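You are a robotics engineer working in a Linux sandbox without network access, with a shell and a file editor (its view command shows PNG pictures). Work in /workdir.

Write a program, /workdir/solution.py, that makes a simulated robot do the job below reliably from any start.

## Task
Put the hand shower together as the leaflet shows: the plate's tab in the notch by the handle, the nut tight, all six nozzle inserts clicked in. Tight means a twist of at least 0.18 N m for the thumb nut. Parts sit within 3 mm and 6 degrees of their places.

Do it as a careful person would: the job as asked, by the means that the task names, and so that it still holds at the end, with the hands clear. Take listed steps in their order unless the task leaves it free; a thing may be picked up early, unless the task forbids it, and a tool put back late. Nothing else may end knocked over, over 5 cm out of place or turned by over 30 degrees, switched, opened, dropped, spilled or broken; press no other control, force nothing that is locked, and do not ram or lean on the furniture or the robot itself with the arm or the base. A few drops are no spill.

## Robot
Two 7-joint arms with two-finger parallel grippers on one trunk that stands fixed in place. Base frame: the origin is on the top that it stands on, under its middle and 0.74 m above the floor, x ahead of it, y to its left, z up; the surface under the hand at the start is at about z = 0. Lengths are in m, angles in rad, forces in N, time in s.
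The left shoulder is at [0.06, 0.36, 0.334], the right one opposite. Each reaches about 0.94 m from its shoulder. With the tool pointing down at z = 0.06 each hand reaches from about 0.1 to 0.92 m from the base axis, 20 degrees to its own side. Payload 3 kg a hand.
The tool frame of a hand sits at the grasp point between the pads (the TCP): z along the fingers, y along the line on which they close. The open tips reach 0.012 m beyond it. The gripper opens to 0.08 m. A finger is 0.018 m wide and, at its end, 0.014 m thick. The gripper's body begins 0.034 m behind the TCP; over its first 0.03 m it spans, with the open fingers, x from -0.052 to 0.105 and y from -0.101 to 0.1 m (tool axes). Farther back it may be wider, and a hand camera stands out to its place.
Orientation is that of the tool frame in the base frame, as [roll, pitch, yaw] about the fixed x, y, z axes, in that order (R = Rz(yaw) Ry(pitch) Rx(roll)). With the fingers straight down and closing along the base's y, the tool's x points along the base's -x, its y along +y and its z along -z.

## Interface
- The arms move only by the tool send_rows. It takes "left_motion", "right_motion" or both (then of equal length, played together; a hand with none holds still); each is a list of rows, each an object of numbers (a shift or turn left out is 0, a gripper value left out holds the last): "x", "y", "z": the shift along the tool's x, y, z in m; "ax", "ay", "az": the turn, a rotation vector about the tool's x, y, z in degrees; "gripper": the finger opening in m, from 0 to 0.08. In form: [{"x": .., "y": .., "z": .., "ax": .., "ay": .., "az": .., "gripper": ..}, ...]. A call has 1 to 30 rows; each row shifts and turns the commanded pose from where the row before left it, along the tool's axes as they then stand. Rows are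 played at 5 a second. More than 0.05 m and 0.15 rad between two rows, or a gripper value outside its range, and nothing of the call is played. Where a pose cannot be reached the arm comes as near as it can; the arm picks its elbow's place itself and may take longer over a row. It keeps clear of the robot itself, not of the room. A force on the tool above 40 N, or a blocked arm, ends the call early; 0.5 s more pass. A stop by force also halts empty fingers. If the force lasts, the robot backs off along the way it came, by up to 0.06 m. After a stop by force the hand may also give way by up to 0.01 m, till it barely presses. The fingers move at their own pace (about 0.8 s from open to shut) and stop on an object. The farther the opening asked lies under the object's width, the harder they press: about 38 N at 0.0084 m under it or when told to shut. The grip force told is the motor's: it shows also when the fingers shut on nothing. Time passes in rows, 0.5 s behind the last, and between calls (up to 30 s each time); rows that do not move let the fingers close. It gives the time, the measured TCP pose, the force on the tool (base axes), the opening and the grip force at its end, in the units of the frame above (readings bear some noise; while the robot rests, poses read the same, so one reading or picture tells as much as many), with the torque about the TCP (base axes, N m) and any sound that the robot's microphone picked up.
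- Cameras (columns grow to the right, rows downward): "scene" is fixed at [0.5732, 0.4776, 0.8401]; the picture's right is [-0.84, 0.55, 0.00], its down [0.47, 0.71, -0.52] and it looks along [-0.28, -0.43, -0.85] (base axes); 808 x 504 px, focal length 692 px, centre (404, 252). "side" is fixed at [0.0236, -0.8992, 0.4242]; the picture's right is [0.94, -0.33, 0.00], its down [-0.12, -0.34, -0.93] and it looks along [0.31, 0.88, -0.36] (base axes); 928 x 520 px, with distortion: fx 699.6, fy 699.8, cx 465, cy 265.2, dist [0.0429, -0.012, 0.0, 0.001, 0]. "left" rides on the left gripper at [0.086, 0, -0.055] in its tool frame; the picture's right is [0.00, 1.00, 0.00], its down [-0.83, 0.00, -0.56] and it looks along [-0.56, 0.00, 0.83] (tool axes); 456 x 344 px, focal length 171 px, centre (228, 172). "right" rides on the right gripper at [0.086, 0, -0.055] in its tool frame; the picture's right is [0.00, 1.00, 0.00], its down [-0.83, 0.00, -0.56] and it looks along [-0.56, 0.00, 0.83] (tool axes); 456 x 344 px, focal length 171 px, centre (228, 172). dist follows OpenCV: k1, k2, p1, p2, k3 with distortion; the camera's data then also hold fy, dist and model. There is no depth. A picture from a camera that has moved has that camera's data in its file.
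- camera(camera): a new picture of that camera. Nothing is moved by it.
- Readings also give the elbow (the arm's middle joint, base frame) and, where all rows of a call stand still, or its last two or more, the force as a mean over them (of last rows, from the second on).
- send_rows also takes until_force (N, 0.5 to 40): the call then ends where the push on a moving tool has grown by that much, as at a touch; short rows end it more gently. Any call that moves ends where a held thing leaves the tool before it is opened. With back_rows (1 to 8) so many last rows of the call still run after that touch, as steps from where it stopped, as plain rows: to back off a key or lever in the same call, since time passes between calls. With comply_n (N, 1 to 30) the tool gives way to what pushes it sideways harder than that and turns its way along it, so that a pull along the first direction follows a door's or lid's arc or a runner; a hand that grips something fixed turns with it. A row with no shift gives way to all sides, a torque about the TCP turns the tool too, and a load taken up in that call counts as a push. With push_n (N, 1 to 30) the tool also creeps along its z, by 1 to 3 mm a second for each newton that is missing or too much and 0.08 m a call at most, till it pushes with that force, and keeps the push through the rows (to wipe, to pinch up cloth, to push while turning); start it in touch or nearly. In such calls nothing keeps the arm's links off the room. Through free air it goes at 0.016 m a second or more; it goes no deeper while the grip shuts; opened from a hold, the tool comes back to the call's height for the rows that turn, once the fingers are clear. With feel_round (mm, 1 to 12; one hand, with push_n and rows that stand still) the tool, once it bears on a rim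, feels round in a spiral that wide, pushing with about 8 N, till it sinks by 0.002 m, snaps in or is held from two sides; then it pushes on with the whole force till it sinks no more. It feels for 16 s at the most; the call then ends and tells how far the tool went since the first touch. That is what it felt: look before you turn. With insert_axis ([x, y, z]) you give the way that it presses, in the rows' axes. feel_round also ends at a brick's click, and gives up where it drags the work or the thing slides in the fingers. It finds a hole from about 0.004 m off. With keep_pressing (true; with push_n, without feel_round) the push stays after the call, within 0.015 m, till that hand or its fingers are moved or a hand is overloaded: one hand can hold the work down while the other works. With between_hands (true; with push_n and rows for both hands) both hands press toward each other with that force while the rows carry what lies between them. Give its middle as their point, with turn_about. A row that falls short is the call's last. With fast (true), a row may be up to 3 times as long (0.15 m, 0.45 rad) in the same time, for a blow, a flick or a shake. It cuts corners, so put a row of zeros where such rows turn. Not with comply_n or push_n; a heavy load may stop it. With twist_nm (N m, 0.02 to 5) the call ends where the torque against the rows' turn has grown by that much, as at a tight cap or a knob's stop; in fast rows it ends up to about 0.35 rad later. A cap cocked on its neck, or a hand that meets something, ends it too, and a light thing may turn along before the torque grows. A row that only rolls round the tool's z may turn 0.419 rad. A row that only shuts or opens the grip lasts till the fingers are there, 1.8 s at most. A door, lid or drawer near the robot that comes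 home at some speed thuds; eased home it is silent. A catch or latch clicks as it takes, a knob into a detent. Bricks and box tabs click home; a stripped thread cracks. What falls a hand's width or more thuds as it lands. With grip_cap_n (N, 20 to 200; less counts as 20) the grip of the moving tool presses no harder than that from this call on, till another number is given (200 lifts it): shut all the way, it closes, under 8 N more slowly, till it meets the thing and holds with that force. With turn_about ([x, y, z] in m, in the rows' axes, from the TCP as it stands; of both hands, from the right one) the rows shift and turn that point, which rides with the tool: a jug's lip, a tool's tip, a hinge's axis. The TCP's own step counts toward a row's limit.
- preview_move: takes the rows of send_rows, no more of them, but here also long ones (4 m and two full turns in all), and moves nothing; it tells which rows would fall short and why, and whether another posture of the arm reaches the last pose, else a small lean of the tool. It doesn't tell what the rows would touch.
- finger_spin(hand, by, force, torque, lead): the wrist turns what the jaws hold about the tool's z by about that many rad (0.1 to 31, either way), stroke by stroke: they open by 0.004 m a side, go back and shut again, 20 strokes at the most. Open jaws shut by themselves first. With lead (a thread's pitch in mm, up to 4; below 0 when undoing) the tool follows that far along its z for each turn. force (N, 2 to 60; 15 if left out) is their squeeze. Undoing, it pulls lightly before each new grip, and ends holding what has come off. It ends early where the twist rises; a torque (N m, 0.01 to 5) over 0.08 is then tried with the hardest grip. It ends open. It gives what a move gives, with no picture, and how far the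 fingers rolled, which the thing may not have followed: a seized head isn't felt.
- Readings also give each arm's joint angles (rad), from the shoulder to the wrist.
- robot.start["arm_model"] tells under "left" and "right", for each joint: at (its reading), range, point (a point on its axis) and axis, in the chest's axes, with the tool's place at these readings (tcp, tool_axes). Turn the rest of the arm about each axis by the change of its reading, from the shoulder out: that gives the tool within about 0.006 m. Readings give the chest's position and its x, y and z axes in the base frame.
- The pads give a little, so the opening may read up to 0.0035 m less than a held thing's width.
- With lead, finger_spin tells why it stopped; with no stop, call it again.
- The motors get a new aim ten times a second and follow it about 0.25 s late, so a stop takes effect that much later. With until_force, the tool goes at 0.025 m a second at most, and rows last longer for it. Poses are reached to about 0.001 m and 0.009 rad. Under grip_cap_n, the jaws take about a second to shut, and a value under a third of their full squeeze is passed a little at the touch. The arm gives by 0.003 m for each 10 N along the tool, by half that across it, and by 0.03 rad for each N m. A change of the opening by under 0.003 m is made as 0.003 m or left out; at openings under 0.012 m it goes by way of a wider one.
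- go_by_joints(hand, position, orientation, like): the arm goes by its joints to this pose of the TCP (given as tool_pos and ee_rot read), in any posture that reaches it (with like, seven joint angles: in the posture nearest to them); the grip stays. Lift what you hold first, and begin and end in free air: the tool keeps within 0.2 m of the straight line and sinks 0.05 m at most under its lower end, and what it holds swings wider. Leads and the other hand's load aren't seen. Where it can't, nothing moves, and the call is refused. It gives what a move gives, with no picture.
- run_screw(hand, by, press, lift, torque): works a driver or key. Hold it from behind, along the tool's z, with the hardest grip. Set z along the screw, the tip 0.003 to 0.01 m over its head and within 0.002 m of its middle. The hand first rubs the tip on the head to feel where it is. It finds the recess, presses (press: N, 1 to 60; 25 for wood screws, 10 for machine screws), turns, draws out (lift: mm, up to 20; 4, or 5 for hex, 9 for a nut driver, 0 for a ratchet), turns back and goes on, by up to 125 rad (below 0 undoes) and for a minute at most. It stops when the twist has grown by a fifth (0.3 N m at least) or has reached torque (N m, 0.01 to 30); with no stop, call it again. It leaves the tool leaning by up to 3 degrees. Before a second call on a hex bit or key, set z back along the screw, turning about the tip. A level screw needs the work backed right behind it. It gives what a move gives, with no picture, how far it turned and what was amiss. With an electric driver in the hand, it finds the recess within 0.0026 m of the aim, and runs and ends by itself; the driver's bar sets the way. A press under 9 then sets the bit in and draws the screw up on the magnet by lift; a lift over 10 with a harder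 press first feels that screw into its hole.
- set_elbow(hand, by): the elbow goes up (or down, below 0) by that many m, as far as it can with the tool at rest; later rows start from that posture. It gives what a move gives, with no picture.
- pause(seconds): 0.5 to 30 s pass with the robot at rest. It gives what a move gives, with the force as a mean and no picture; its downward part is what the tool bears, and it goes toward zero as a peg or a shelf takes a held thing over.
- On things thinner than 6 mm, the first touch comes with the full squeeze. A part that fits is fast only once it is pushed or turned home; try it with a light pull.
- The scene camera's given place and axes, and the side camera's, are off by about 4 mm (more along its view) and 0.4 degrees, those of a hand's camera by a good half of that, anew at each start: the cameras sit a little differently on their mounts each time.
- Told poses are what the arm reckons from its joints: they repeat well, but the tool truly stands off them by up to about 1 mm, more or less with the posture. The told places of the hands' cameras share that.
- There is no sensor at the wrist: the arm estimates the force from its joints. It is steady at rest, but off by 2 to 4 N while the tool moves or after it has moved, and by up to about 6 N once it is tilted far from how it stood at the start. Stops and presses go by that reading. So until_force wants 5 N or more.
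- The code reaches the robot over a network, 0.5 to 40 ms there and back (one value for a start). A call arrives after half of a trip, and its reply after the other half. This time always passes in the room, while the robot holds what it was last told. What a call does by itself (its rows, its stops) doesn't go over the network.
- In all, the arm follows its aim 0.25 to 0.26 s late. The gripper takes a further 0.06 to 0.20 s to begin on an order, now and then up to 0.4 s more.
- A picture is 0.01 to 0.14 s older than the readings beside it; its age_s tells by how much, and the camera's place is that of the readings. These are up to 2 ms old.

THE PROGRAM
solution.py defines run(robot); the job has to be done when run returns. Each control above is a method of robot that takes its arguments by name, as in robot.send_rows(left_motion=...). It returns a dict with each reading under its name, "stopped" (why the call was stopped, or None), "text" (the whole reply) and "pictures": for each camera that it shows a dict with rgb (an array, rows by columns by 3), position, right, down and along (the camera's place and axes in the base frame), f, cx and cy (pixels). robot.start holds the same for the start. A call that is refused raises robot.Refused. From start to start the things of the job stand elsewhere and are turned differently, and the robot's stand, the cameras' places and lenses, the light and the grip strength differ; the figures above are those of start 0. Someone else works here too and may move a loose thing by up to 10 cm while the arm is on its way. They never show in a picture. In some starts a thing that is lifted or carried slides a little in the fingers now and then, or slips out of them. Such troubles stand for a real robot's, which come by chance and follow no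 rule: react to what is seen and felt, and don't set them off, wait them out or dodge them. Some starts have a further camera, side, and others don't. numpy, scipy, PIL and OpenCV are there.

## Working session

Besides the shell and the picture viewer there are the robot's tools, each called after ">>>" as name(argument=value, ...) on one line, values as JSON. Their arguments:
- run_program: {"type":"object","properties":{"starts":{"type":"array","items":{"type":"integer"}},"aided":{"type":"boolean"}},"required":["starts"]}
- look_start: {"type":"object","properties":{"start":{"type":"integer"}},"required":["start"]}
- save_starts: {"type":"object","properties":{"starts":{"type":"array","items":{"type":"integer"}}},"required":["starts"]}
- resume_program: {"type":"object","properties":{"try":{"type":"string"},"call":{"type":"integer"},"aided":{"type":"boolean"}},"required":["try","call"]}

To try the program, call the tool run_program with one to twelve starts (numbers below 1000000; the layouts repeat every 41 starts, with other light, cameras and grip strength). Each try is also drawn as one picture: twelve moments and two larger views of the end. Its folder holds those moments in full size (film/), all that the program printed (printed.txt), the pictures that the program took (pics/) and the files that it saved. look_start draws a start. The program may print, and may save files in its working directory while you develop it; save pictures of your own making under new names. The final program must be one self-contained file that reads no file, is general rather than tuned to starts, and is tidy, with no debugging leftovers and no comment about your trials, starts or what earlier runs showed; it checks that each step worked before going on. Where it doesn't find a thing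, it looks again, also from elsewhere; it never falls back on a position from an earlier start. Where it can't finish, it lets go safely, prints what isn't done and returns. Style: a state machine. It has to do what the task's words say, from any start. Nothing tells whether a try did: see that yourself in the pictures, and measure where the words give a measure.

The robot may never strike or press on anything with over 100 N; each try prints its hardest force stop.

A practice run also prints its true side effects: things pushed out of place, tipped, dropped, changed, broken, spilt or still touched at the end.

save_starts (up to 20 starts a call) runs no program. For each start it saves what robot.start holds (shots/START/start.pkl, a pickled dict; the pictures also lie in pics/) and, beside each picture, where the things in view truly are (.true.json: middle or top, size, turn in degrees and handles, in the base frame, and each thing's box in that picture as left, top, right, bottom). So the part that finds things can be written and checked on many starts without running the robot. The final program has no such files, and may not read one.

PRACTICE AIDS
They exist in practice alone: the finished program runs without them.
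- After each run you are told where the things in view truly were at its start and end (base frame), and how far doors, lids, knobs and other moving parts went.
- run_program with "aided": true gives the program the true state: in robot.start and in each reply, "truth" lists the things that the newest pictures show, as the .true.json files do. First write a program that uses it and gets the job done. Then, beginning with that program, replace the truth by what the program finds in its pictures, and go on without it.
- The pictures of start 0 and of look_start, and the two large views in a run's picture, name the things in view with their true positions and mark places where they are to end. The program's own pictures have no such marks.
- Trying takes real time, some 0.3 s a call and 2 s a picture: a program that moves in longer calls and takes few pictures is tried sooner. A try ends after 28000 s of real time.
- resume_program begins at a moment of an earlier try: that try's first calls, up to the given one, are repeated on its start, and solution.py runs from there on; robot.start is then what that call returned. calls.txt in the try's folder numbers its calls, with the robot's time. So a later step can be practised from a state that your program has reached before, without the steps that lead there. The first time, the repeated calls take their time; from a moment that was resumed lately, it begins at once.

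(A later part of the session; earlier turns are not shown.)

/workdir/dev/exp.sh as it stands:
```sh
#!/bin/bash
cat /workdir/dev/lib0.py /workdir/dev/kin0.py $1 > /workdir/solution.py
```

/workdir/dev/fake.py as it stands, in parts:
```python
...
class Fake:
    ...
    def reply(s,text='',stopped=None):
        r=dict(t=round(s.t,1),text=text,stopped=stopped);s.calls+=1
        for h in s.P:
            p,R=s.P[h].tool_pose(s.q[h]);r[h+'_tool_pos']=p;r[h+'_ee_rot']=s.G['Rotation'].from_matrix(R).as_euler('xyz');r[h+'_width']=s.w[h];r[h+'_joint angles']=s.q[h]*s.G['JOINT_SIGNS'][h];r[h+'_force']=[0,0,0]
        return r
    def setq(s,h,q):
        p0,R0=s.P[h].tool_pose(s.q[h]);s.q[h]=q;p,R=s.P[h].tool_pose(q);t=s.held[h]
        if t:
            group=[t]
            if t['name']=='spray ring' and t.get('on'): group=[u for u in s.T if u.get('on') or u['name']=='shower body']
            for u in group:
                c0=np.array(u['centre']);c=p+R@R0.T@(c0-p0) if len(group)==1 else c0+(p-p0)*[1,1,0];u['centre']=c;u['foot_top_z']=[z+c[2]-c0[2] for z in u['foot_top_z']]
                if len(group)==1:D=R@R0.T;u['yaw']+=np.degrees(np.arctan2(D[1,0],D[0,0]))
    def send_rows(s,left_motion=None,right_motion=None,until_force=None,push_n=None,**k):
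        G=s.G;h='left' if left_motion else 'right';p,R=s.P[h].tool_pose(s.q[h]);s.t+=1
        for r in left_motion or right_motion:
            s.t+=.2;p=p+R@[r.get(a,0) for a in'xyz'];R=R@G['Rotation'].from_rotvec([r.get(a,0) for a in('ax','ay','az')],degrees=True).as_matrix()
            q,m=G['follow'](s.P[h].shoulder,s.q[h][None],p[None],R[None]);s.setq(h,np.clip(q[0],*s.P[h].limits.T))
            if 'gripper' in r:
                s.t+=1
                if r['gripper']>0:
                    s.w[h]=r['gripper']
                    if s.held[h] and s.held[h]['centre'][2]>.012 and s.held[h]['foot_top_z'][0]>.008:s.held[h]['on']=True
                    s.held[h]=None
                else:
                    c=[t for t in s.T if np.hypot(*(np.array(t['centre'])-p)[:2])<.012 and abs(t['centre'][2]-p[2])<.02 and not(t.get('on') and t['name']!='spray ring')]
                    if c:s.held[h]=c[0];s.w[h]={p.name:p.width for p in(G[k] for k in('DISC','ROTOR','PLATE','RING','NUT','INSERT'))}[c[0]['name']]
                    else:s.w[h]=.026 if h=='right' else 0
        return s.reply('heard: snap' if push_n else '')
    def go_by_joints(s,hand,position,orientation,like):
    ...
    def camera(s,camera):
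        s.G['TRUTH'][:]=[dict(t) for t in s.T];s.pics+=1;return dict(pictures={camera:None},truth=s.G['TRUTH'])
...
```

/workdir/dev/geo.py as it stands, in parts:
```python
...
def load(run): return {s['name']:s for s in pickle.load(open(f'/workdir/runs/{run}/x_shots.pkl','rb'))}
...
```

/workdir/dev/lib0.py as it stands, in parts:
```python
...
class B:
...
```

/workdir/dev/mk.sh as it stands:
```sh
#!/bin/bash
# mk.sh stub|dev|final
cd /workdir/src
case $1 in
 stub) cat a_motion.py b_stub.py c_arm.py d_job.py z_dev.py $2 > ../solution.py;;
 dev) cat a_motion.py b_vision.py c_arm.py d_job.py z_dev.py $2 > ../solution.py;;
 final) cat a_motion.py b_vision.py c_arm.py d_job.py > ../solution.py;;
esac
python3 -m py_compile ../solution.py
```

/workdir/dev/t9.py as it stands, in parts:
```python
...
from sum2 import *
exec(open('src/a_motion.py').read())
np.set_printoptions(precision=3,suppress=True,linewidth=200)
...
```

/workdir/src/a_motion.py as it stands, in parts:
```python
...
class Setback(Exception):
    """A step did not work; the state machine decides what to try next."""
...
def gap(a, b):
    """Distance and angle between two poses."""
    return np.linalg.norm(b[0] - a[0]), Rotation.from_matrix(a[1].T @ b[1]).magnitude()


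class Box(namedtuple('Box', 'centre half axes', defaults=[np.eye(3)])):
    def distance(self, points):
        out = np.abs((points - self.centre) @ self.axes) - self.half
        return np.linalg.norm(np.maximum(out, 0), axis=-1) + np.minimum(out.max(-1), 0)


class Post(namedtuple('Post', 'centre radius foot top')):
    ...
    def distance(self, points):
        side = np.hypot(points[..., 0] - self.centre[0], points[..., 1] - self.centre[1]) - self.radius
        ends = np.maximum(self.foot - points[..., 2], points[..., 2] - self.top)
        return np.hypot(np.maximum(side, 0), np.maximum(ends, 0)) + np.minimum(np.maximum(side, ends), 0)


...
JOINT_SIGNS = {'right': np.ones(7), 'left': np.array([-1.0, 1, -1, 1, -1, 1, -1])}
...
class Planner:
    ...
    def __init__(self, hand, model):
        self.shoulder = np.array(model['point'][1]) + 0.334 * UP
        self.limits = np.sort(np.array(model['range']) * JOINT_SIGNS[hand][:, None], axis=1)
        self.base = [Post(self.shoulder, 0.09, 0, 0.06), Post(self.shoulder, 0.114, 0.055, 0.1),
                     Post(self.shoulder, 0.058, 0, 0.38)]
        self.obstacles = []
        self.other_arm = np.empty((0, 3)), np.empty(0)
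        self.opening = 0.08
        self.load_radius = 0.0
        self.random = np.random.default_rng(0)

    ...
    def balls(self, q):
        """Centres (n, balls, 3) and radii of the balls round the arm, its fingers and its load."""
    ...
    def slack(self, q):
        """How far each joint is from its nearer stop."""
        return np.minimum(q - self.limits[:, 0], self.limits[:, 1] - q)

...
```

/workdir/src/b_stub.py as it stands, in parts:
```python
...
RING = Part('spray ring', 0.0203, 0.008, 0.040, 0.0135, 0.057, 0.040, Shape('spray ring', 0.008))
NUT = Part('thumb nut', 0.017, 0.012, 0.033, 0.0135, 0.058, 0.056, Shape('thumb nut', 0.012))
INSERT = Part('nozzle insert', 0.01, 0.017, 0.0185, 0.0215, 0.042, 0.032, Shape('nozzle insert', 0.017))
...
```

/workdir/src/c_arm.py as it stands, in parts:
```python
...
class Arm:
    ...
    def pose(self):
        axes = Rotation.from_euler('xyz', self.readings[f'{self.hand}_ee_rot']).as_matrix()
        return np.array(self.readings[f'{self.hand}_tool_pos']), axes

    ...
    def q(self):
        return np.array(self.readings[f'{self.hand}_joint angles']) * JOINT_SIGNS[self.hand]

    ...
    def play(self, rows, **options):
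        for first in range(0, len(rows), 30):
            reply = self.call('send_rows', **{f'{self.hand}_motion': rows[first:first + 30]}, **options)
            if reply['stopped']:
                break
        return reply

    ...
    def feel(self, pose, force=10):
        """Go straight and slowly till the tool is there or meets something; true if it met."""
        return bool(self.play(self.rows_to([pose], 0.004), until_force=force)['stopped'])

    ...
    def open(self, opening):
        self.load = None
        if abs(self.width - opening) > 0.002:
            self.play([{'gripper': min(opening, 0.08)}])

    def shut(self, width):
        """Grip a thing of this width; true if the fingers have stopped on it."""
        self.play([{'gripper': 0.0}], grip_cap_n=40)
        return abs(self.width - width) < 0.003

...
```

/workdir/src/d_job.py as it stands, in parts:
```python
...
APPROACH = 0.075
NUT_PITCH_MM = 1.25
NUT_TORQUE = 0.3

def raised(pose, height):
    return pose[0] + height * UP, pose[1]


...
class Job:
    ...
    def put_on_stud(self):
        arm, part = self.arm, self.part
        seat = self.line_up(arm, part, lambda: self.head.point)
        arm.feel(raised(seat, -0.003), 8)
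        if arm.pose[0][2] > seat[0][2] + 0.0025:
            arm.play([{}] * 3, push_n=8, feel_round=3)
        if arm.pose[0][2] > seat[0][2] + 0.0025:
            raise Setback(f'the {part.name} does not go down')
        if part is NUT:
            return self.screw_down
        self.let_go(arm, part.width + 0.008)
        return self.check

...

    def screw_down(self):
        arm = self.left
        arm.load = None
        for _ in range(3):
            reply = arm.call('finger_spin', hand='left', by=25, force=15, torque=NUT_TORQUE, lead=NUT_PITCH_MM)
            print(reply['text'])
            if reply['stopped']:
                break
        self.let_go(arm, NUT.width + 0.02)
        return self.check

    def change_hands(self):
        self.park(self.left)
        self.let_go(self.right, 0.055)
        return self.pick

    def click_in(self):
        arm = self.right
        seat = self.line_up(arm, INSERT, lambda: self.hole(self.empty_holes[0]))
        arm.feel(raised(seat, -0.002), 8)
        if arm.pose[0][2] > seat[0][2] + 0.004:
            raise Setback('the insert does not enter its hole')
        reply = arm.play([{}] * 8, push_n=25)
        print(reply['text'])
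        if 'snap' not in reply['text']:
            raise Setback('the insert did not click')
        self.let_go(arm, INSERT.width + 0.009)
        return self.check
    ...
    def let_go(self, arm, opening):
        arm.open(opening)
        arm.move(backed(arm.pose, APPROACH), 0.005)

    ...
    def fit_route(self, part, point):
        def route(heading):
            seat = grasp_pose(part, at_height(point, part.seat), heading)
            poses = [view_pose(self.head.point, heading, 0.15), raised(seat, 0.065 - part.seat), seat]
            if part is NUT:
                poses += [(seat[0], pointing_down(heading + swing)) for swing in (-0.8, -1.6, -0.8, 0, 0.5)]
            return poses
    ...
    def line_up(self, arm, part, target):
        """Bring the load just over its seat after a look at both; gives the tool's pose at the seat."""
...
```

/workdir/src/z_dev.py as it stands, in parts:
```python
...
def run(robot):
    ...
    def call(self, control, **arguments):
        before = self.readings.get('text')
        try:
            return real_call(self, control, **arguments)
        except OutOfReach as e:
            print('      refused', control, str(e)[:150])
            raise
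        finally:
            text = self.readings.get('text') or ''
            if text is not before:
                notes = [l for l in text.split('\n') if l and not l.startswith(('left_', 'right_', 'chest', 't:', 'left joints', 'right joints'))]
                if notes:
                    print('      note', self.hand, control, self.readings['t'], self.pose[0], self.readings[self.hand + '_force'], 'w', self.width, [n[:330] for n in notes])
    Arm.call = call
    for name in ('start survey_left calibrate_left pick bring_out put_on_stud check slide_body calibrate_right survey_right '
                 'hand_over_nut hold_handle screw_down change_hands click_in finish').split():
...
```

>>> resume_program(try="019_start1", call=197, aided=true)

```text
start 1: the program ran to its end; ended at 304 s after 48 calls; force stops 0; side effects: hs body is still touched; picture: runs/020_start1/film.png
truly, at the start (base frame, m): shower body middle [0.227, -0.261, 0.028], turned -93.0 degrees; flow disc middle [0.109, -0.134, 0.005], turned -118.0 degrees; rotor middle [0.137, -0.061, 0.006], turned -59.0 degrees; face plate middle [0.352, -0.022, 0.01], turned -70.0 degrees; spray ring middle [0.186, 0.015, 0.004], turned -86.0 degrees; nozzle insert middle [0.349, -0.425, 0.015], turned -90.0 degrees; nozzle insert middle [0.349, -0.48, 0.015], turned -90.0 degrees; nozzle insert middle [0.349, -0.535, 0.015], turned -90.0 degrees; nozzle insert middle [0.401, -0.425, 0.015], turned -90.0 degrees; nozzle insert middle [0.401, -0.48, 0.015], turned -90.0 degrees; nozzle insert middle [0.401, -0.535, 0.015], turned -90.0 degrees; thumb nut middle [0.236, -0.49, 0.006], turned -104.0 degrees; leaflet middle [0.567, -0.185, 0.133], turned -93.0 degrees
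truly, at the end (base frame, m): shower body middle [0.277, 0.039, 0.028], turned -102.0 degrees; flow disc middle [0.292, 0.11, 0.017], turned -111.0 degrees; rotor middle [0.292, 0.11, 0.027], turned -39.0 degrees; face plate middle [0.292, 0.107, 0.04], turned -102.0 degrees; spray ring middle [0.293, 0.11, 0.044], turned -140.0 degrees; nozzle insert middle [0.349, -0.425, 0.015], turned -90.0 degrees; nozzle insert middle [0.349, -0.48, 0.015], turned -90.0 degrees; nozzle insert middle [0.349, -0.535, 0.015], turned -90.0 degrees; nozzle insert middle [0.401, -0.425, 0.015], turned -90.0 degrees; nozzle insert middle [0.401, -0.48, 0.015], turned -90.0 degrees; nozzle insert middle [0.401, -0.535, 0.015], turned -90.0 degrees; thumb nut middle [0.293, 0.111, 0.055], turned 155.0 degrees; leaflet middle [0.567, -0.185, 0.133], turned -93.0 degrees
      thumb nut [0.293, 0.111, 0.057] 11.0 0
shut 284.7 z [0.2929, 0.1104, 0.0625] yaw 152.9 F [-0.7, 0.3, 0.0] T [-0.01, -0.06, -0.09] w 0.0332 g 17.6 RF [-2.3, -0.8, -0.7] q [1.089, 0.12, -0.218, 2.885, 0.182, 0.141, 0.218] None []
turn9 286.6 z [0.2927, 0.1105, 0.062] yaw 9.0 F [-0.9, 0.0, -0.1] T [0.04, -0.05, -0.05] w 0.0332 g 18.1 RF [-1.5, 0.1, -0.6] q [0.576, 0.122, 0.199, 2.885, -0.159, 0.14, -2.054] None []
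back 289.1 z [0.2931, 0.1107, 0.0621] yaw 153.2 F [-0.9, -1.4, -0.5] T [0.11, -0.04, -0.14] w 0.0422 g 0.0 RF [-1.7, 0.0, -0.5] q [1.035, 0.122, -0.169, 2.887, 0.183, 0.133, 0.216] None []
shut 290.4 z [0.2931, 0.1106, 0.062] yaw 152.9 F [-0.7, -1.5, -0.7] T [0.23, -0.09, -0.11] w 0.0332 g 17.6 RF [-1.3, 0.0, -0.4] q [1.031, 0.122, -0.166, 2.887, 0.183, 0.133, 0.211] None []
turn10 292.1 z [0.2927, 0.1106, 0.0614] yaw 8.8 F [-0.4, -0.3, 0.3] T [0.13, 0.01, -0.12] w 0.0332 g 17.5 RF [-1.7, -1.2, 0.0] q [0.529, 0.126, 0.237, 2.882, -0.192, 0.145, -2.033] None []
back 294.3 z [0.2928, 0.1108, 0.0615] yaw 153.7 F [-0.8, -0.6, 0.1] T [-0.14, 0.0, -0.03] w 0.0422 g 0.1 RF [-1.6, -0.6, -0.2] q [1.08, 0.124, -0.206, 2.885, 0.215, 0.131, 0.206] None []
shut 295.4 z [0.2928, 0.1106, 0.0615] yaw 152.8 F [-0.7, -1.4, 0.0] T [-0.07, -0.04, -0.05] w 0.0334 g 17.6 RF [-1.4, -0.1, -0.1] q [1.077, 0.124, -0.202, 2.885, 0.209, 0.131, 0.194] None []
turn11 297.1 z [0.2926, 0.1106, 0.061] yaw 8.9 F [-0.8, -0.1, 0.5] T [0.03, -0.02, -0.05] w 0.0334 g 18.4 RF [-1.7, -0.9, -0.3] q [0.559, 0.126, 0.213, 2.883, -0.176, 0.14, -2.044] None []
back 299.2 z [0.293, 0.111, 0.0606] yaw 153.5 F [-0.9, -0.2, 0.2] T [0.01, -0.06, -0.15] w 0.0422 g 0.0 RF [-1.7, -0.5, -0.2] q [1.115, 0.129, -0.234, 2.882, 0.232, 0.136, 0.19] None []
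shut 300.4 z [0.2928, 0.1109, 0.0605] yaw 152.9 F [-0.8, 0.4, 0.0] T [-0.04, -0.05, -0.06] w 0.0334 g 18.0 RF [-1.1, -0.2, -0.7] q [1.115, 0.129, -0.234, 2.882, 0.225, 0.136, 0.187] None []
turn12 302.1 z [0.2927, 0.1108, 0.0604] yaw 8.9 F [-0.7, -0.6, -0.5] T [0.03, -0.2, -0.16] w 0.0332 g 17.5 RF [-1.7, -1.5, 0.4] q [0.583, 0.127, 0.188, 2.883, -0.183, 0.134, -2.035] None []
back 304.2 z [0.2932, 0.1113, 0.0601] yaw 153.4 F [-1.9, -0.2, -0.2] T [-0.08, -0.17, -0.15] w 0.0422 g 0.1 RF [-1.5, -1.0, 0.4] q [1.052, 0.129, -0.18, 2.882, 0.223, 0.136, 0.188] None []
      shower body [0.277, 0.039, 0.028] -102.0 0
      thumb nut [0.293, 0.111, 0.055] 155.0 0
      shower body [0.277, 0.039, 0.028] -102.0 0
      thumb nut [0.293, 0.111, 0.055] 155.0 0
```

```bash
cd /workdir; cut -c1-260 runs/020_start1/printed.txt | head -40
```

```text
start 233.0 z [0.2929, 0.1103, 0.0684] yaw 105.1 F [-0.8, 0.3, 1.0] T [0.02, -0.01, -0.12] w 0.0328 g 25.8 RF [-1.4, 1.1, -0.4] q [0.97, 0.091, -0.127, 2.894, 0.089, 0.155, -0.552] stopped in row 3 (left hand): the force on the tool changed by as much as was a
first 234.2 z [0.2927, 0.1103, 0.0682] yaw 33.3 F [-0.3, -0.3, 0.1] T [-0.04, 0.03, -0.14] w 0.0328 g 25.8 RF [-1.6, 0.3, -0.4] q [0.726, 0.091, 0.086, 2.89, -0.023, 0.162, -1.726] None []
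1.733 5
back 237.2 z [0.2934, 0.1107, 0.0679] yaw 153.2 F [0.3, -0.6, 0.3] T [0.06, 0.06, -0.05] w 0.0418 g 0.0 RF [-1.4, 0.6, -0.4] q [1.023, 0.094, -0.173, 2.89, 0.124, 0.157, 0.26] None []
      shower body [0.277, 0.039, 0.028] -102.0 0
      thumb nut [0.293, 0.111, 0.062] -131.0 0
shut 238.4 z [0.2925, 0.1108, 0.0684] yaw 153.2 F [0.6, -0.5, -0.1] T [-0.02, 0.08, 0.03] w 0.0332 g 18.1 RF [-1.4, 0.4, -0.6] q [1.025, 0.091, -0.175, 2.892, 0.12, 0.159, 0.265] None []
turn0 240.1 z [0.2928, 0.1108, 0.0679] yaw 8.7 F [0.3, -1.9, 0.2] T [0.1, -0.04, -0.14] w 0.0332 g 17.9 RF [-2.1, 1.3, -0.1] q [0.651, 0.093, 0.145, 2.89, -0.093, 0.161, -2.103] None []
back 242.4 z [0.2928, 0.1105, 0.0674] yaw 153.1 F [-0.9, 0.4, -0.3] T [-0.11, 0.04, -0.12] w 0.0422 g 0.0 RF [-2.2, 1.2, -0.1] q [1.114, 0.099, -0.251, 2.889, 0.154, 0.159, 0.243] None []
      shower body [0.277, 0.039, 0.028] -102.0 0
      thumb nut [0.292, 0.111, 0.061] 84.0 0
shut 243.6 z [0.2926, 0.1105, 0.0674] yaw 153.1 F [-1.2, 0.4, -0.4] T [-0.1, 0.04, -0.11] w 0.0332 g 17.7 RF [-2.1, 1.3, -0.1] q [1.11, 0.099, -0.246, 2.889, 0.159, 0.157, 0.237] None []
turn1 245.3 z [0.2927, 0.1106, 0.0666] yaw 8.7 F [-0.1, 0.6, 0.6] T [-0.06, -0.08, -0.14] w 0.0332 g 17.8 RF [-1.7, 0.6, -0.1] q [0.597, 0.099, 0.194, 2.889, -0.103, 0.161, -2.1] None []
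back 247.4 z [0.2931, 0.1107, 0.0675] yaw 153.3 F [-0.3, -0.8, -0.2] T [0.06, 0.01, -0.1] w 0.0422 g 0.0 RF [-1.7, 1.3, -0.1] q [1.098, 0.098, -0.239, 2.89, 0.14, 0.157, 0.257] None []
shut 248.5 z [0.293, 0.1106, 0.0675] yaw 153.1 F [-0.1, -1.1, -0.1] T [0.05, 0.04, -0.11] w 0.0332 g 18.0 RF [-1.6, 1.0, 0.2] q [1.096, 0.098, -0.237, 2.89, 0.138, 0.157, 0.255] None []
turn2 250.2 z [0.2929, 0.1105, 0.067] yaw 8.9 F [-1.3, -0.5, 0.0] T [-0.1, -0.04, -0.08] w 0.0332 g 17.9 RF [-1.6, 0.2, -0.1] q [0.654, 0.098, 0.141, 2.89, -0.082, 0.155, -2.11] None []
back 252.4 z [0.2926, 0.1103, 0.0665] yaw 153.3 F [-0.9, -0.6, -0.5] T [0.0, -0.05, -0.11] w 0.0422 g 0.0 RF [-1.7, 0.9, 0.0] q [1.141, 0.103, -0.272, 2.889, 0.175, 0.152, 0.232] None []
shut 253.5 z [0.2926, 0.1104, 0.0665] yaw 152.8 F [-0.7, -0.4, -0.3] T [0.03, -0.01, -0.1] w 0.0332 g 18.0 RF [-1.9, 0.5, 0.1] q [1.138, 0.103, -0.271, 2.889, 0.173, 0.152, 0.225] None []
turn3 255.2 z [0.2927, 0.1103, 0.066] yaw 8.6 F [-1.0, 0.4, 0.0] T [-0.01, -0.08, -0.1] w 0.0332 g 18.2 RF [-2.0, 0.0, 0.0] q [0.604, 0.103, 0.183, 2.889, -0.117, 0.154, -2.089] None []
back 257.3 z [0.2931, 0.1107, 0.0656] yaw 153.5 F [-0.2, -0.3, 0.4] T [-0.05, 0.09, -0.15] w 0.0422 g 0.0 RF [-2.1, 0.6, 0.1] q [1.101, 0.108, -0.232, 2.887, 0.201, 0.15, 0.209] None []
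shut 258.4 z [0.293, 0.1106, 0.0655] yaw 152.9 F [-0.1, -0.4, 0.6] T [0.01, 0.08, -0.14] w 0.0332 g 17.3 RF [-1.7, 0.7, 0.4] q [1.101, 0.108, -0.232, 2.887, 0.195, 0.148, 0.204] None []
turn4 260.2 z [0.2927, 0.1107, 0.0651] yaw 9.0 F [0.4, -0.8, 1.2] T [0.12, 0.17, -0.08] w 0.0332 g 17.4 RF [-1.7, -0.2, 0.3] q [0.66, 0.106, 0.133, 2.89, -0.106, 0.147, -2.089] None []
back 262.3 z [0.293, 0.1108, 0.0646] yaw 153.6 F [-1.1, -1.6, 0.2] T [0.13, -0.08, -0.08] w 0.0422 g 0.0 RF [-1.8, 0.5, -0.1] q [1.07, 0.108, -0.209, 2.889, 0.148, 0.147, 0.253] None []
      shower body [0.277, 0.039, 0.028] -102.0 0
      thumb nut [0.293, 0.111, 0.059] -132.0 0
shut 263.4 z [0.2929, 0.1106, 0.0658] yaw 152.8 F [-0.7, -1.1, 0.4] T [0.12, -0.1, -0.12] w 0.0332 g 18.2 RF [-1.5, 0.4, 0.0] q [1.07, 0.105, -0.213, 2.889, 0.136, 0.15, 0.25] None []
turn5 265.2 z [0.2931, 0.1107, 0.0652] yaw 8.8 F [-2.0, 0.0, 3.5] T [-0.06, 0.03, -0.13] w 0.0332 g 18.2 RF [-2.1, -0.2, 0.2] q [0.618, 0.106, 0.169, 2.889, -0.119, 0.148, -2.084] None []
back 267.3 z [0.2928, 0.1104, 0.0645] yaw 153.2 F [-0.7, -0.3, 0.1] T [-0.02, -0.05, -0.16] w 0.0422 g 0.1 RF [-2.3, -0.1, 0.5] q [1.131, 0.112, -0.257, 2.887, 0.201, 0.143, 0.209] None []
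shut 268.4 z [0.2929, 0.1104, 0.0645] yaw 153.1 F [-0.6, -0.5, -0.2] T [-0.07, -0.04, -0.18] w 0.0332 g 18.6 RF [-2.2, 0.0, 0.3] q [1.129, 0.112, -0.255, 2.887, 0.199, 0.145, 0.208] None []
turn6 270.9 z [0.2927, 0.1105, 0.0641] yaw 9.1 F [-0.5, 0.1, -0.3] T [-0.03, -0.01, -0.08] w 0.0332 g 18.0 RF [-2.0, -0.7, 0.3] q [0.576, 0.112, 0.204, 2.885, -0.148, 0.152, -2.058] None []
back 273.2 z [0.2929, 0.1108, 0.0644] yaw 153.1 F [-0.9, -0.7, -1.0] T [0.02, -0.14, -0.06] w 0.0422 g 0.0 RF [-2.1, -0.1, 0.4] q [1.096, 0.112, -0.23, 2.887, 0.173, 0.147, 0.227] None []
shut 274.3 z [0.293, 0.1106, 0.0644] yaw 153.1 F [-1.0, -0.9, -0.7] T [0.03, -0.17, -0.04] w 0.0332 g 17.8 RF [-1.7, 0.2, 0.2] q [1.098, 0.112, -0.23, 2.887, 0.171, 0.145, 0.23] None []
turn7 276.0 z [0.2931, 0.1103, 0.0639] yaw 8.6 F [-0.7, 0.2, 3.6] T [0.07, -0.05, -0.22] w 0.0332 g 17.8 RF [-2.0, -1.0, 0.3] q [0.606, 0.112, 0.178, 2.887, -0.138, 0.147, -2.075] None []
back 278.6 z [0.2932, 0.1107, 0.0634] yaw 153.3 F [-1.2, -0.9, 0.3] T [0.08, -0.14, -0.07] w 0.0422 g 0.1 RF [-2.0, -0.2, 0.0] q [1.044, 0.113, -0.183, 2.889, 0.152, 0.138, 0.244] None []
shut 279.7 z [0.2932, 0.1105, 0.0634] yaw 152.8 F [-1.0, -1.0, 0.5] T [0.04, -0.23, -0.06] w 0.0332 g 18.0 RF [-1.4, 0.5, -0.1] q [1.042, 0.113, -0.183, 2.889, 0.148, 0.138, 0.239] None []
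turn8 281.4 z [0.2929, 0.1107, 0.0631] yaw 8.7 F [0.0, -0.7, 0.2] T [0.11, -0.07, -0.14] w 0.0332 g 17.5 RF [-2.5, -0.8, -0.3] q [0.545, 0.117, 0.227, 2.883, -0.173, 0.148, -2.051] None []
back 283.5 z [0.2931, 0.1111, 0.0626] yaw 153.4 F [-0.8, -0.5, 0.3] T [0.04, -0.02, -0.11] w 0.0422 g 0.1 RF [-2.3, -0.2, -0.4] q [1.086, 0.12, -0.216, 2.885, 0.192, 0.14, 0.218] None []
      shower body [0.277, 0.039, 0.028] -102.0 0
      thumb nut [0.293, 0.111, 0.057] 11.0 0
shut 284.7 z [0.2929, 0.1104, 0.0625] yaw 152.9 F [-0.7, 0.3, 0.0] T [-0.01, -0.06, -0.09] w 0.0332 g 17.6 RF [-2.3, -0.8, -0.7] q [1.089, 0.12, -0.218, 2.885, 0.182, 0.141, 0.218] None []
```

```bash
cd /workdir; tail -3 runs/020_start1/calls.txt; cat > dev/e5.py <<'E'
def show(b,r,tag):
    print(tag,r['t'],'z',r['left_tool_pos'],'yaw',round(np.degrees(r['left_ee_rot'][2]),1),'F',r['left_force'],'T',r['left_wrist_torque'],'w',r['left_width'],'g',r['left_finger_force'],'RF',r['right_force'],r['stopped'],[l for l in r['text'].split('\n') if 'heard' in l])
def nut(robot):
    print('       ',[(t['name'],t['centre'][2],t['yaw']) for t in robot.camera(camera='left')['truth'] if t['name'] in('thumb nut','shower body','face plate')])
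def run(robot):
    b=B(robot)
    def S(rows,tag,**k):
        r=robot.send_rows(left_motion=rows,**k);show(b,r,tag);return r
    S([dict(gripper=0.0)],'shut',grip_cap_n=20)
    S([dict(az=20)]*3,'t')
    for k in range(10):
        S([dict(az=4)]*2,f'turn{k}');nut(robot)
    S([dict(gripper=0.042)]+[dict(az=-20)]*7,'back');nut(robot)
    S([dict(gripper=0.0)],'shut',grip_cap_n=200)
    for k in range(8):
        S([dict(az=3)]*2,f'hard{k}');nut(robot)
    S([dict(az=20)]*4,'t');nut(robot)
E
dev/exp.sh dev/e5.py
```

```text
243 304.2 s send_rows
244 304.2 s camera
245 304.3 s camera
```

>>> resume_program(try="020_start1", call=243, aided=true)

```text
start 1: the program ran to its end; ended at 328 s after 43 calls; force stops 0; side effects: hs body is still touched; hs nut is still touched; picture: runs/021_start1/film.png
truly, at the start (base frame, m): shower body middle [0.227, -0.261, 0.028], turned -93.0 degrees; flow disc middle [0.109, -0.134, 0.005], turned -118.0 degrees; rotor middle [0.137, -0.061, 0.006], turned -59.0 degrees; face plate middle [0.352, -0.022, 0.01], turned -70.0 degrees; spray ring middle [0.186, 0.015, 0.004], turned -86.0 degrees; nozzle insert middle [0.349, -0.425, 0.015], turned -90.0 degrees; nozzle insert middle [0.349, -0.48, 0.015], turned -90.0 degrees; nozzle insert middle [0.349, -0.535, 0.015], turned -90.0 degrees; nozzle insert middle [0.401, -0.425, 0.015], turned -90.0 degrees; nozzle insert middle [0.401, -0.48, 0.015], turned -90.0 degrees; nozzle insert middle [0.401, -0.535, 0.015], turned -90.0 degrees; thumb nut middle [0.236, -0.49, 0.006], turned -104.0 degrees; leaflet middle [0.567, -0.185, 0.133], turned -93.0 degrees
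truly, at the end (base frame, m): shower body middle [0.278, 0.039, 0.028], turned -102.0 degrees; flow disc middle [0.293, 0.111, 0.017], turned -111.0 degrees; face plate middle [0.292, 0.107, 0.04], turned -102.0 degrees; spray ring middle [0.294, 0.11, 0.044], turned -166.0 degrees; nozzle insert middle [0.349, -0.425, 0.015], turned -90.0 degrees; nozzle insert middle [0.349, -0.48, 0.015], turned -90.0 degrees; nozzle insert middle [0.349, -0.535, 0.015], turned -90.0 degrees; nozzle insert middle [0.401, -0.425, 0.015], turned -90.0 degrees; nozzle insert middle [0.401, -0.48, 0.015], turned -90.0 degrees; nozzle insert middle [0.401, -0.535, 0.015], turned -90.0 degrees; thumb nut middle [0.293, 0.111, 0.055], turned 59.0 degrees; leaflet middle [0.567, -0.185, 0.133], turned -93.0 degrees
02.0), ('thumb nut', 0.055, 69.0)]
back 318.3 z [0.2928, 0.1106, 0.0603] yaw 153.5 F [-1.2, -0.6, -0.3] T [0.04, -0.05, -0.21] w 0.042 g 0.0 RF [-0.4, 0.3, -0.5] None []
        [('shower body', 0.028, -102.0), ('face plate', 0.04, -102.0), ('thumb nut', 0.055, 69.0)]
shut 319.2 z [0.2927, 0.1106, 0.0607] yaw 153.0 F [-0.6, -0.7, 0.4] T [0.1, -0.15, -0.06] w 0.033 g 25.7 RF [-2.3, -0.8, 0.7] None []
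hard0 320.2 z [0.2931, 0.1108, 0.0606] yaw 147.4 F [-1.3, -0.8, 0.2] T [0.06, -0.08, 0.26] w 0.033 g 26.1 RF [-2.9, 0.0, -0.8] None []
        [('shower body', 0.028, -103.0), ('face plate', 0.04, -103.0), ('thumb nut', 0.055, 68.0)]
hard1 321.2 z [0.2932, 0.1107, 0.0606] yaw 141.5 F [-0.3, -0.5, 0.0] T [0.15, -0.1, 0.21] w 0.033 g 26.1 RF [-2.5, -2.1, -0.6] None []
        [('shower body', 0.028, -103.0), ('face plate', 0.04, -103.0), ('thumb nut', 0.055, 66.0)]
hard2 322.1 z [0.2933, 0.1109, 0.0605] yaw 135.4 F [-1.2, 0.7, 0.3] T [-0.03, 0.0, 0.06] w 0.0332 g 26.3 RF [-1.6, -2.7, -0.7] None []
        [('shower body', 0.028, -103.0), ('face plate', 0.04, -103.0), ('thumb nut', 0.055, 66.0)]
hard3 323.1 z [0.2927, 0.1109, 0.0605] yaw 129.1 F [-0.4, 0.4, 0.0] T [0.06, -0.16, 0.01] w 0.033 g 25.6 RF [-1.8, -2.9, -0.1] None []
        [('shower body', 0.028, -102.0), ('face plate', 0.04, -102.0), ('thumb nut', 0.055, 66.0)]
hard4 324.1 z [0.2932, 0.1108, 0.0605] yaw 123.6 F [0.5, 3.1, 1.0] T [0.01, -0.06, 0.16] w 0.033 g 25.9 RF [-2.8, -3.4, -0.3] None []
        [('shower body', 0.028, -103.0), ('face plate', 0.04, -103.0), ('thumb nut', 0.055, 65.0)]
hard5 325.0 z [0.2932, 0.1107, 0.0605] yaw 117.4 F [0.2, 3.8, 2.2] T [0.04, 0.0, 0.14] w 0.0328 g 25.4 RF [-3.0, -4.1, -0.8] None []
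        [('shower body', 0.028, -102.0), ('face plate', 0.04, -103.0), ('thumb nut', 0.055, 65.0)]
hard6 325.9 z [0.293, 0.1106, 0.0605] yaw 111.5 F [0.5, 3.0, 0.4] T [-0.06, -0.05, 0.21] w 0.033 g 26.1 RF [-3.0, -2.7, -1.2] None []
        [('shower body', 0.028, -102.0), ('face plate', 0.04, -102.0), ('thumb nut', 0.055, 65.0)]
hard7 326.9 z [0.2934, 0.1109, 0.0605] yaw 105.5 F [0.3, 3.2, 0.4] T [-0.12, 0.04, 0.35] w 0.033 g 25.5 RF [-3.3, -3.2, -0.5] None []
        [('shower body', 0.028, -103.0), ('face plate', 0.04, -103.0), ('thumb nut', 0.055, 62.0)]
t 328.3 z [0.2925, 0.1102, 0.0608] yaw 25.2 F [0.9, -0.9, -0.1] T [0.08, -0.09, 0.06] w 0.0332 g 25.6 RF [-1.8, 1.1, -0.6] None []
        [('shower body', 0.028, -102.0), ('face plate', 0.04, -102.0), ('thumb nut', 0.055, 59.0)]
```

```bash
cd /workdir; cut -c1-260 runs/021_start1/printed.txt
```

```text
shut 305.3 z [0.2931, 0.1107, 0.0605] yaw 152.8 F [-2.0, -0.5, 0.7] T [0.08, -0.07, -0.08] w 0.0334 g 18.0 RF [-1.3, 1.0, 0.6] None []
t 306.4 z [0.293, 0.1104, 0.0606] yaw 93.0 F [-1.3, -0.5, 0.0] T [0.0, -0.03, -0.11] w 0.0332 g 18.3 RF [-1.3, -0.4, 0.4] None []
turn0 307.4 z [0.2931, 0.1104, 0.0605] yaw 84.9 F [-1.7, 0.1, -0.1] T [-0.08, -0.12, -0.02] w 0.0332 g 17.6 RF [-1.9, -0.4, 0.2] None []
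        [('shower body', 0.028, -102.0), ('face plate', 0.04, -102.0), ('thumb nut', 0.055, 87.0)]
turn1 308.3 z [0.2931, 0.1105, 0.0605] yaw 77.3 F [-1.2, 0.4, -0.6] T [-0.03, 0.01, 0.0] w 0.0332 g 18.0 RF [-2.0, -0.4, 0.4] None []
        [('shower body', 0.028, -102.0), ('face plate', 0.04, -102.0), ('thumb nut', 0.055, 80.0)]
turn2 309.3 z [0.2926, 0.1105, 0.0605] yaw 69.3 F [-0.5, 0.6, 1.1] T [0.03, 0.0, 0.07] w 0.0332 g 17.5 RF [-2.2, -0.8, 0.8] None []
        [('shower body', 0.028, -102.0), ('face plate', 0.04, -102.0), ('thumb nut', 0.055, 79.0)]
turn3 310.2 z [0.2932, 0.1106, 0.0605] yaw 61.4 F [0.7, 0.1, -0.1] T [0.02, -0.03, 0.21] w 0.033 g 17.2 RF [-2.4, -0.9, 0.9] None []
        [('shower body', 0.028, -102.0), ('face plate', 0.04, -102.0), ('thumb nut', 0.055, 73.0)]
turn4 311.2 z [0.293, 0.1103, 0.0606] yaw 53.1 F [0.0, -1.0, -0.2] T [-0.03, 0.01, 0.01] w 0.033 g 17.5 RF [-1.9, -0.8, 0.2] None []
        [('shower body', 0.028, -102.0), ('face plate', 0.04, -102.0), ('thumb nut', 0.055, 70.0)]
turn5 312.1 z [0.2931, 0.1104, 0.0606] yaw 45.2 F [-0.5, -0.8, -0.2] T [-0.1, 0.06, 0.08] w 0.033 g 17.2 RF [-1.8, -0.1, 0.1] None []
        [('shower body', 0.028, -102.0), ('face plate', 0.04, -102.0), ('thumb nut', 0.055, 70.0)]
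turn6 313.1 z [0.2928, 0.1106, 0.0606] yaw 37.6 F [1.6, -1.3, -0.6] T [0.15, 0.03, 0.12] w 0.0332 g 18.0 RF [-2.1, 0.6, -0.4] None []
        [('shower body', 0.028, -102.0), ('face plate', 0.04, -102.0), ('thumb nut', 0.055, 70.0)]
turn7 314.0 z [0.2927, 0.1105, 0.0606] yaw 29.1 F [0.6, -1.1, -0.2] T [0.01, 0.03, -0.09] w 0.0332 g 17.6 RF [-1.6, 0.9, -0.6] None []
        [('shower body', 0.028, -102.0), ('face plate', 0.04, -102.0), ('thumb nut', 0.055, 70.0)]
turn8 315.0 z [0.2927, 0.1102, 0.0606] yaw 21.4 F [0.5, -1.1, 0.0] T [0.04, 0.13, 0.01] w 0.033 g 17.3 RF [-1.9, 0.8, -0.2] None []
        [('shower body', 0.028, -102.0), ('face plate', 0.04, -102.0), ('thumb nut', 0.055, 69.0)]
turn9 315.9 z [0.2927, 0.1103, 0.0607] yaw 12.9 F [-1.0, -0.1, 0.4] T [-0.1, -0.03, 0.06] w 0.033 g 16.4 RF [-1.3, 0.8, 0.1] None []
        [('shower body', 0.028, -102.0), ('face plate', 0.04, -102.0), ('thumb nut', 0.055, 69.0)]
back 318.3 z [0.2928, 0.1106, 0.0603] yaw 153.5 F [-1.2, -0.6, -0.3] T [0.04, -0.05, -0.21] w 0.042 g 0.0 RF [-0.4, 0.3, -0.5] None []
        [('shower body', 0.028, -102.0), ('face plate', 0.04, -102.0), ('thumb nut', 0.055, 69.0)]
shut 319.2 z [0.2927, 0.1106, 0.0607] yaw 153.0 F [-0.6, -0.7, 0.4] T [0.1, -0.15, -0.06] w 0.033 g 25.7 RF [-2.3, -0.8, 0.7] None []
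hard0 320.2 z [0.2931, 0.1108, 0.0606] yaw 147.4 F [-1.3, -0.8, 0.2] T [0.06, -0.08, 0.26] w 0.033 g 26.1 RF [-2.9, 0.0, -0.8] None []
        [('shower body', 0.028, -103.0), ('face plate', 0.04, -103.0), ('thumb nut', 0.055, 68.0)]
hard1 321.2 z [0.2932, 0.1107, 0.0606] yaw 141.5 F [-0.3, -0.5, 0.0] T [0.15, -0.1, 0.21] w 0.033 g 26.1 RF [-2.5, -2.1, -0.6] None []
        [('shower body', 0.028, -103.0), ('face plate', 0.04, -103.0), ('thumb nut', 0.055, 66.0)]
hard2 322.1 z [0.2933, 0.1109, 0.0605] yaw 135.4 F [-1.2, 0.7, 0.3] T [-0.03, 0.0, 0.06] w 0.0332 g 26.3 RF [-1.6, -2.7, -0.7] None []
        [('shower body', 0.028, -103.0), ('face plate', 0.04, -103.0), ('thumb nut', 0.055, 66.0)]
hard3 323.1 z [0.2927, 0.1109, 0.0605] yaw 129.1 F [-0.4, 0.4, 0.0] T [0.06, -0.16, 0.01] w 0.033 g 25.6 RF [-1.8, -2.9, -0.1] None []
        [('shower body', 0.028, -102.0), ('face plate', 0.04, -102.0), ('thumb nut', 0.055, 66.0)]
hard4 324.1 z [0.2932, 0.1108, 0.0605] yaw 123.6 F [0.5, 3.1, 1.0] T [0.01, -0.06, 0.16] w 0.033 g 25.9 RF [-2.8, -3.4, -0.3] None []
        [('shower body', 0.028, -103.0), ('face plate', 0.04, -103.0), ('thumb nut', 0.055, 65.0)]
hard5 325.0 z [0.2932, 0.1107, 0.0605] yaw 117.4 F [0.2, 3.8, 2.2] T [0.04, 0.0, 0.14] w 0.0328 g 25.4 RF [-3.0, -4.1, -0.8] None []
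        [('shower body', 0.028, -102.0), ('face plate', 0.04, -103.0), ('thumb nut', 0.055, 65.0)]
hard6 325.9 z [0.293, 0.1106, 0.0605] yaw 111.5 F [0.5, 3.0, 0.4] T [-0.06, -0.05, 0.21] w 0.033 g 26.1 RF [-3.0, -2.7, -1.2] None []
        [('shower body', 0.028, -102.0), ('face plate', 0.04, -102.0), ('thumb nut', 0.055, 65.0)]
hard7 326.9 z [0.2934, 0.1109, 0.0605] yaw 105.5 F [0.3, 3.2, 0.4] T [-0.12, 0.04, 0.35] w 0.033 g 25.5 RF [-3.3, -3.2, -0.5] None []
        [('shower body', 0.028, -103.0), ('face plate', 0.04, -103.0), ('thumb nut', 0.055, 62.0)]
t 328.3 z [0.2925, 0.1102, 0.0608] yaw 25.2 F [0.9, -0.9, -0.1] T [0.08, -0.09, 0.06] w 0.0332 g 25.6 RF [-1.8, 1.1, -0.6] None []
        [('shower body', 0.028, -102.0), ('face plate', 0.04, -102.0), ('thumb nut', 0.055, 59.0)]
```

```bash
cd /workdir; python3 - <<'E'
s=open('src/d_job.py').read()
a=s.index("    def screw_down(self):");b=s.index("    def change_hands(self):")
s=s[:a]+'''    def screw_down(self):
        """Turn the nut stroke by stroke in a light grip, till it bears the twist of a firm one."""
        arm, turns = self.left, 0.0
        arm.load = None
        start = arm.pose
        while turns < NUT_TURNS + 3:
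            if not arm.shut(NUT.width, 20):
                raise Setback('the thumb nut is not on the stud')
            sink = NUT_PITCH / 15 if arm.pose[0][2] > NUT.seat + NUT.hold + 0.0015 else 0
            resisted = arm.play([{'az': 24, 'z': sink}] * 6, twist_nm=0.2)['stopped']
            turns += self.regrip(arm, start)
            if resisted or turns > NUT_TURNS:
                arm.shut(NUT.width, 30)
                if arm.play([{'az': 2}] * 20, twist_nm=NUT_TORQUE)['stopped']:
                    print('turns', turns)
                    self.let_go(arm, NUT.width + 0.02)
                    return self.check
                turns += self.regrip(arm, start)
        raise Setback('the thumb nut does not get tight')

    def regrip(self, arm, start):
        """Open and roll back to the start of a stroke; gives how many turns that is."""
        angle = gap(start, arm.pose)[1]
        arm.play([{'gripper': NUT.width + 0.009}] + [{'az': -np.degrees(angle) / 7}] * 7)
        return angle / (2 * np.pi)

'''+s[b:]
s=s.replace("NUT_PITCH_MM = 1.25\n","NUT_PITCH, NUT_TURNS = 0.00125, 6\n")
s=s.replace("for swing in (-0.8, -1.6, -0.8, 0, 0.5)]","for swing in (0.5, -0.6, -1.8, -3.0)]")
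s=s.replace('''        seat = self.line_up(arm, part, lambda: self.head.point)
        arm.feel(raised(seat, -0.003), 8)
''','''        seat = self.line_up(arm, part, lambda: self.head.point)
        if part is NUT:
            seat = raised(seat, 0.007)
        arm.feel(raised(seat, -0.003), 8)
''')
open('src/d_job.py','w').write(s)
s=open('src/b_stub.py').read()
s=s.replace("0.0135, 0.058, 0.056,","0.0135, 0.058, 0.049,")
open('src/b_stub.py','w').write(s)
s=open('src/c_arm.py').read()
s=s.replace("def shut(self, width):","def shut(self, width, force=40):").replace("grip_cap_n=40","grip_cap_n=force")
open('src/c_arm.py','w').write(s)
s=open('src/a_motion.py').read()
s=s.replace('''[:, None], axis=1)
        self.base''','''[:, None], axis=1)
        self.limits[6] += (0.2, -0.2)       # at the last joint's stop the elbow would swing out
        self.base''')
open('src/a_motion.py','w').write(s)
s=open('src/z_dev.py').read()
s=s.replace("print('      refused', control, str(e)[:150])","print('      refused', control, str(e)[:50], self.hand, 'from', self.q.round(2), 'to', (np.array(arguments.get('like', 0)) * JOINT_SIGNS[self.hand]).round(2), self.pose[0], np.round(arguments.get('position', 0), 3), 'load', self.load and self.load.name)")
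s=s.replace('''            text = self.readings.get('text') or \'\'
''','''            text = self.readings.get('text') or \'\'
            if self.planner.obstacles:
                centres, radii = self.planner.balls(self.q[None])
                gaps = [(o.distance(centres) - radii).min() for o in self.planner.obstacles[:9]]
                if min(gaps) < 0.015 or self.planner.slack(self.q[None]).min() < 0:
                    print('      close', self.hand, control, int(np.argmin(gaps)), round(min(gaps), 3), self.q.round(2))
''')
open('src/z_dev.py','w').write(s)
s=open('dev/fake.py').read()
s=s.replace("push_n=None,**k):","push_n=None,twist_nm=None,**k):").replace("        return s.reply('heard: snap' if push_n else '')","        return s.reply('heard: snap' if push_n else '','twist' if twist_nm==.3 else None)")
s=s.replace("not(t.get('on') and t['name']!='spray ring')]","not(t.get('on') and t['name'] not in('spray ring','thumb nut'))];c.sort(key=lambda t:-t['centre'][2])")
s=s.replace("        if t:\n            group=[t]","        if t and not(t['name']=='thumb nut' and t.get('on')):\n            group=[t]")
open('dev/fake.py','w').write(s)
E
export OMP_NUM_THREADS=1; python3 dev/fake.py 1 7 13;  dev/mk.sh stub
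```

```text
1 cpu 7 sim 591 calls 285 pics 52 ['turns 6.000000000148808', 'The hand shower is put together.']
7 cpu 4 sim 597 calls 282 pics 52 ['turns 6.399999999915981', 'The hand shower is put together.']
13 cpu 9 sim 695 calls 330 pics 54 ['turns 6.399999999528584', 'The hand shower is put together.']
```

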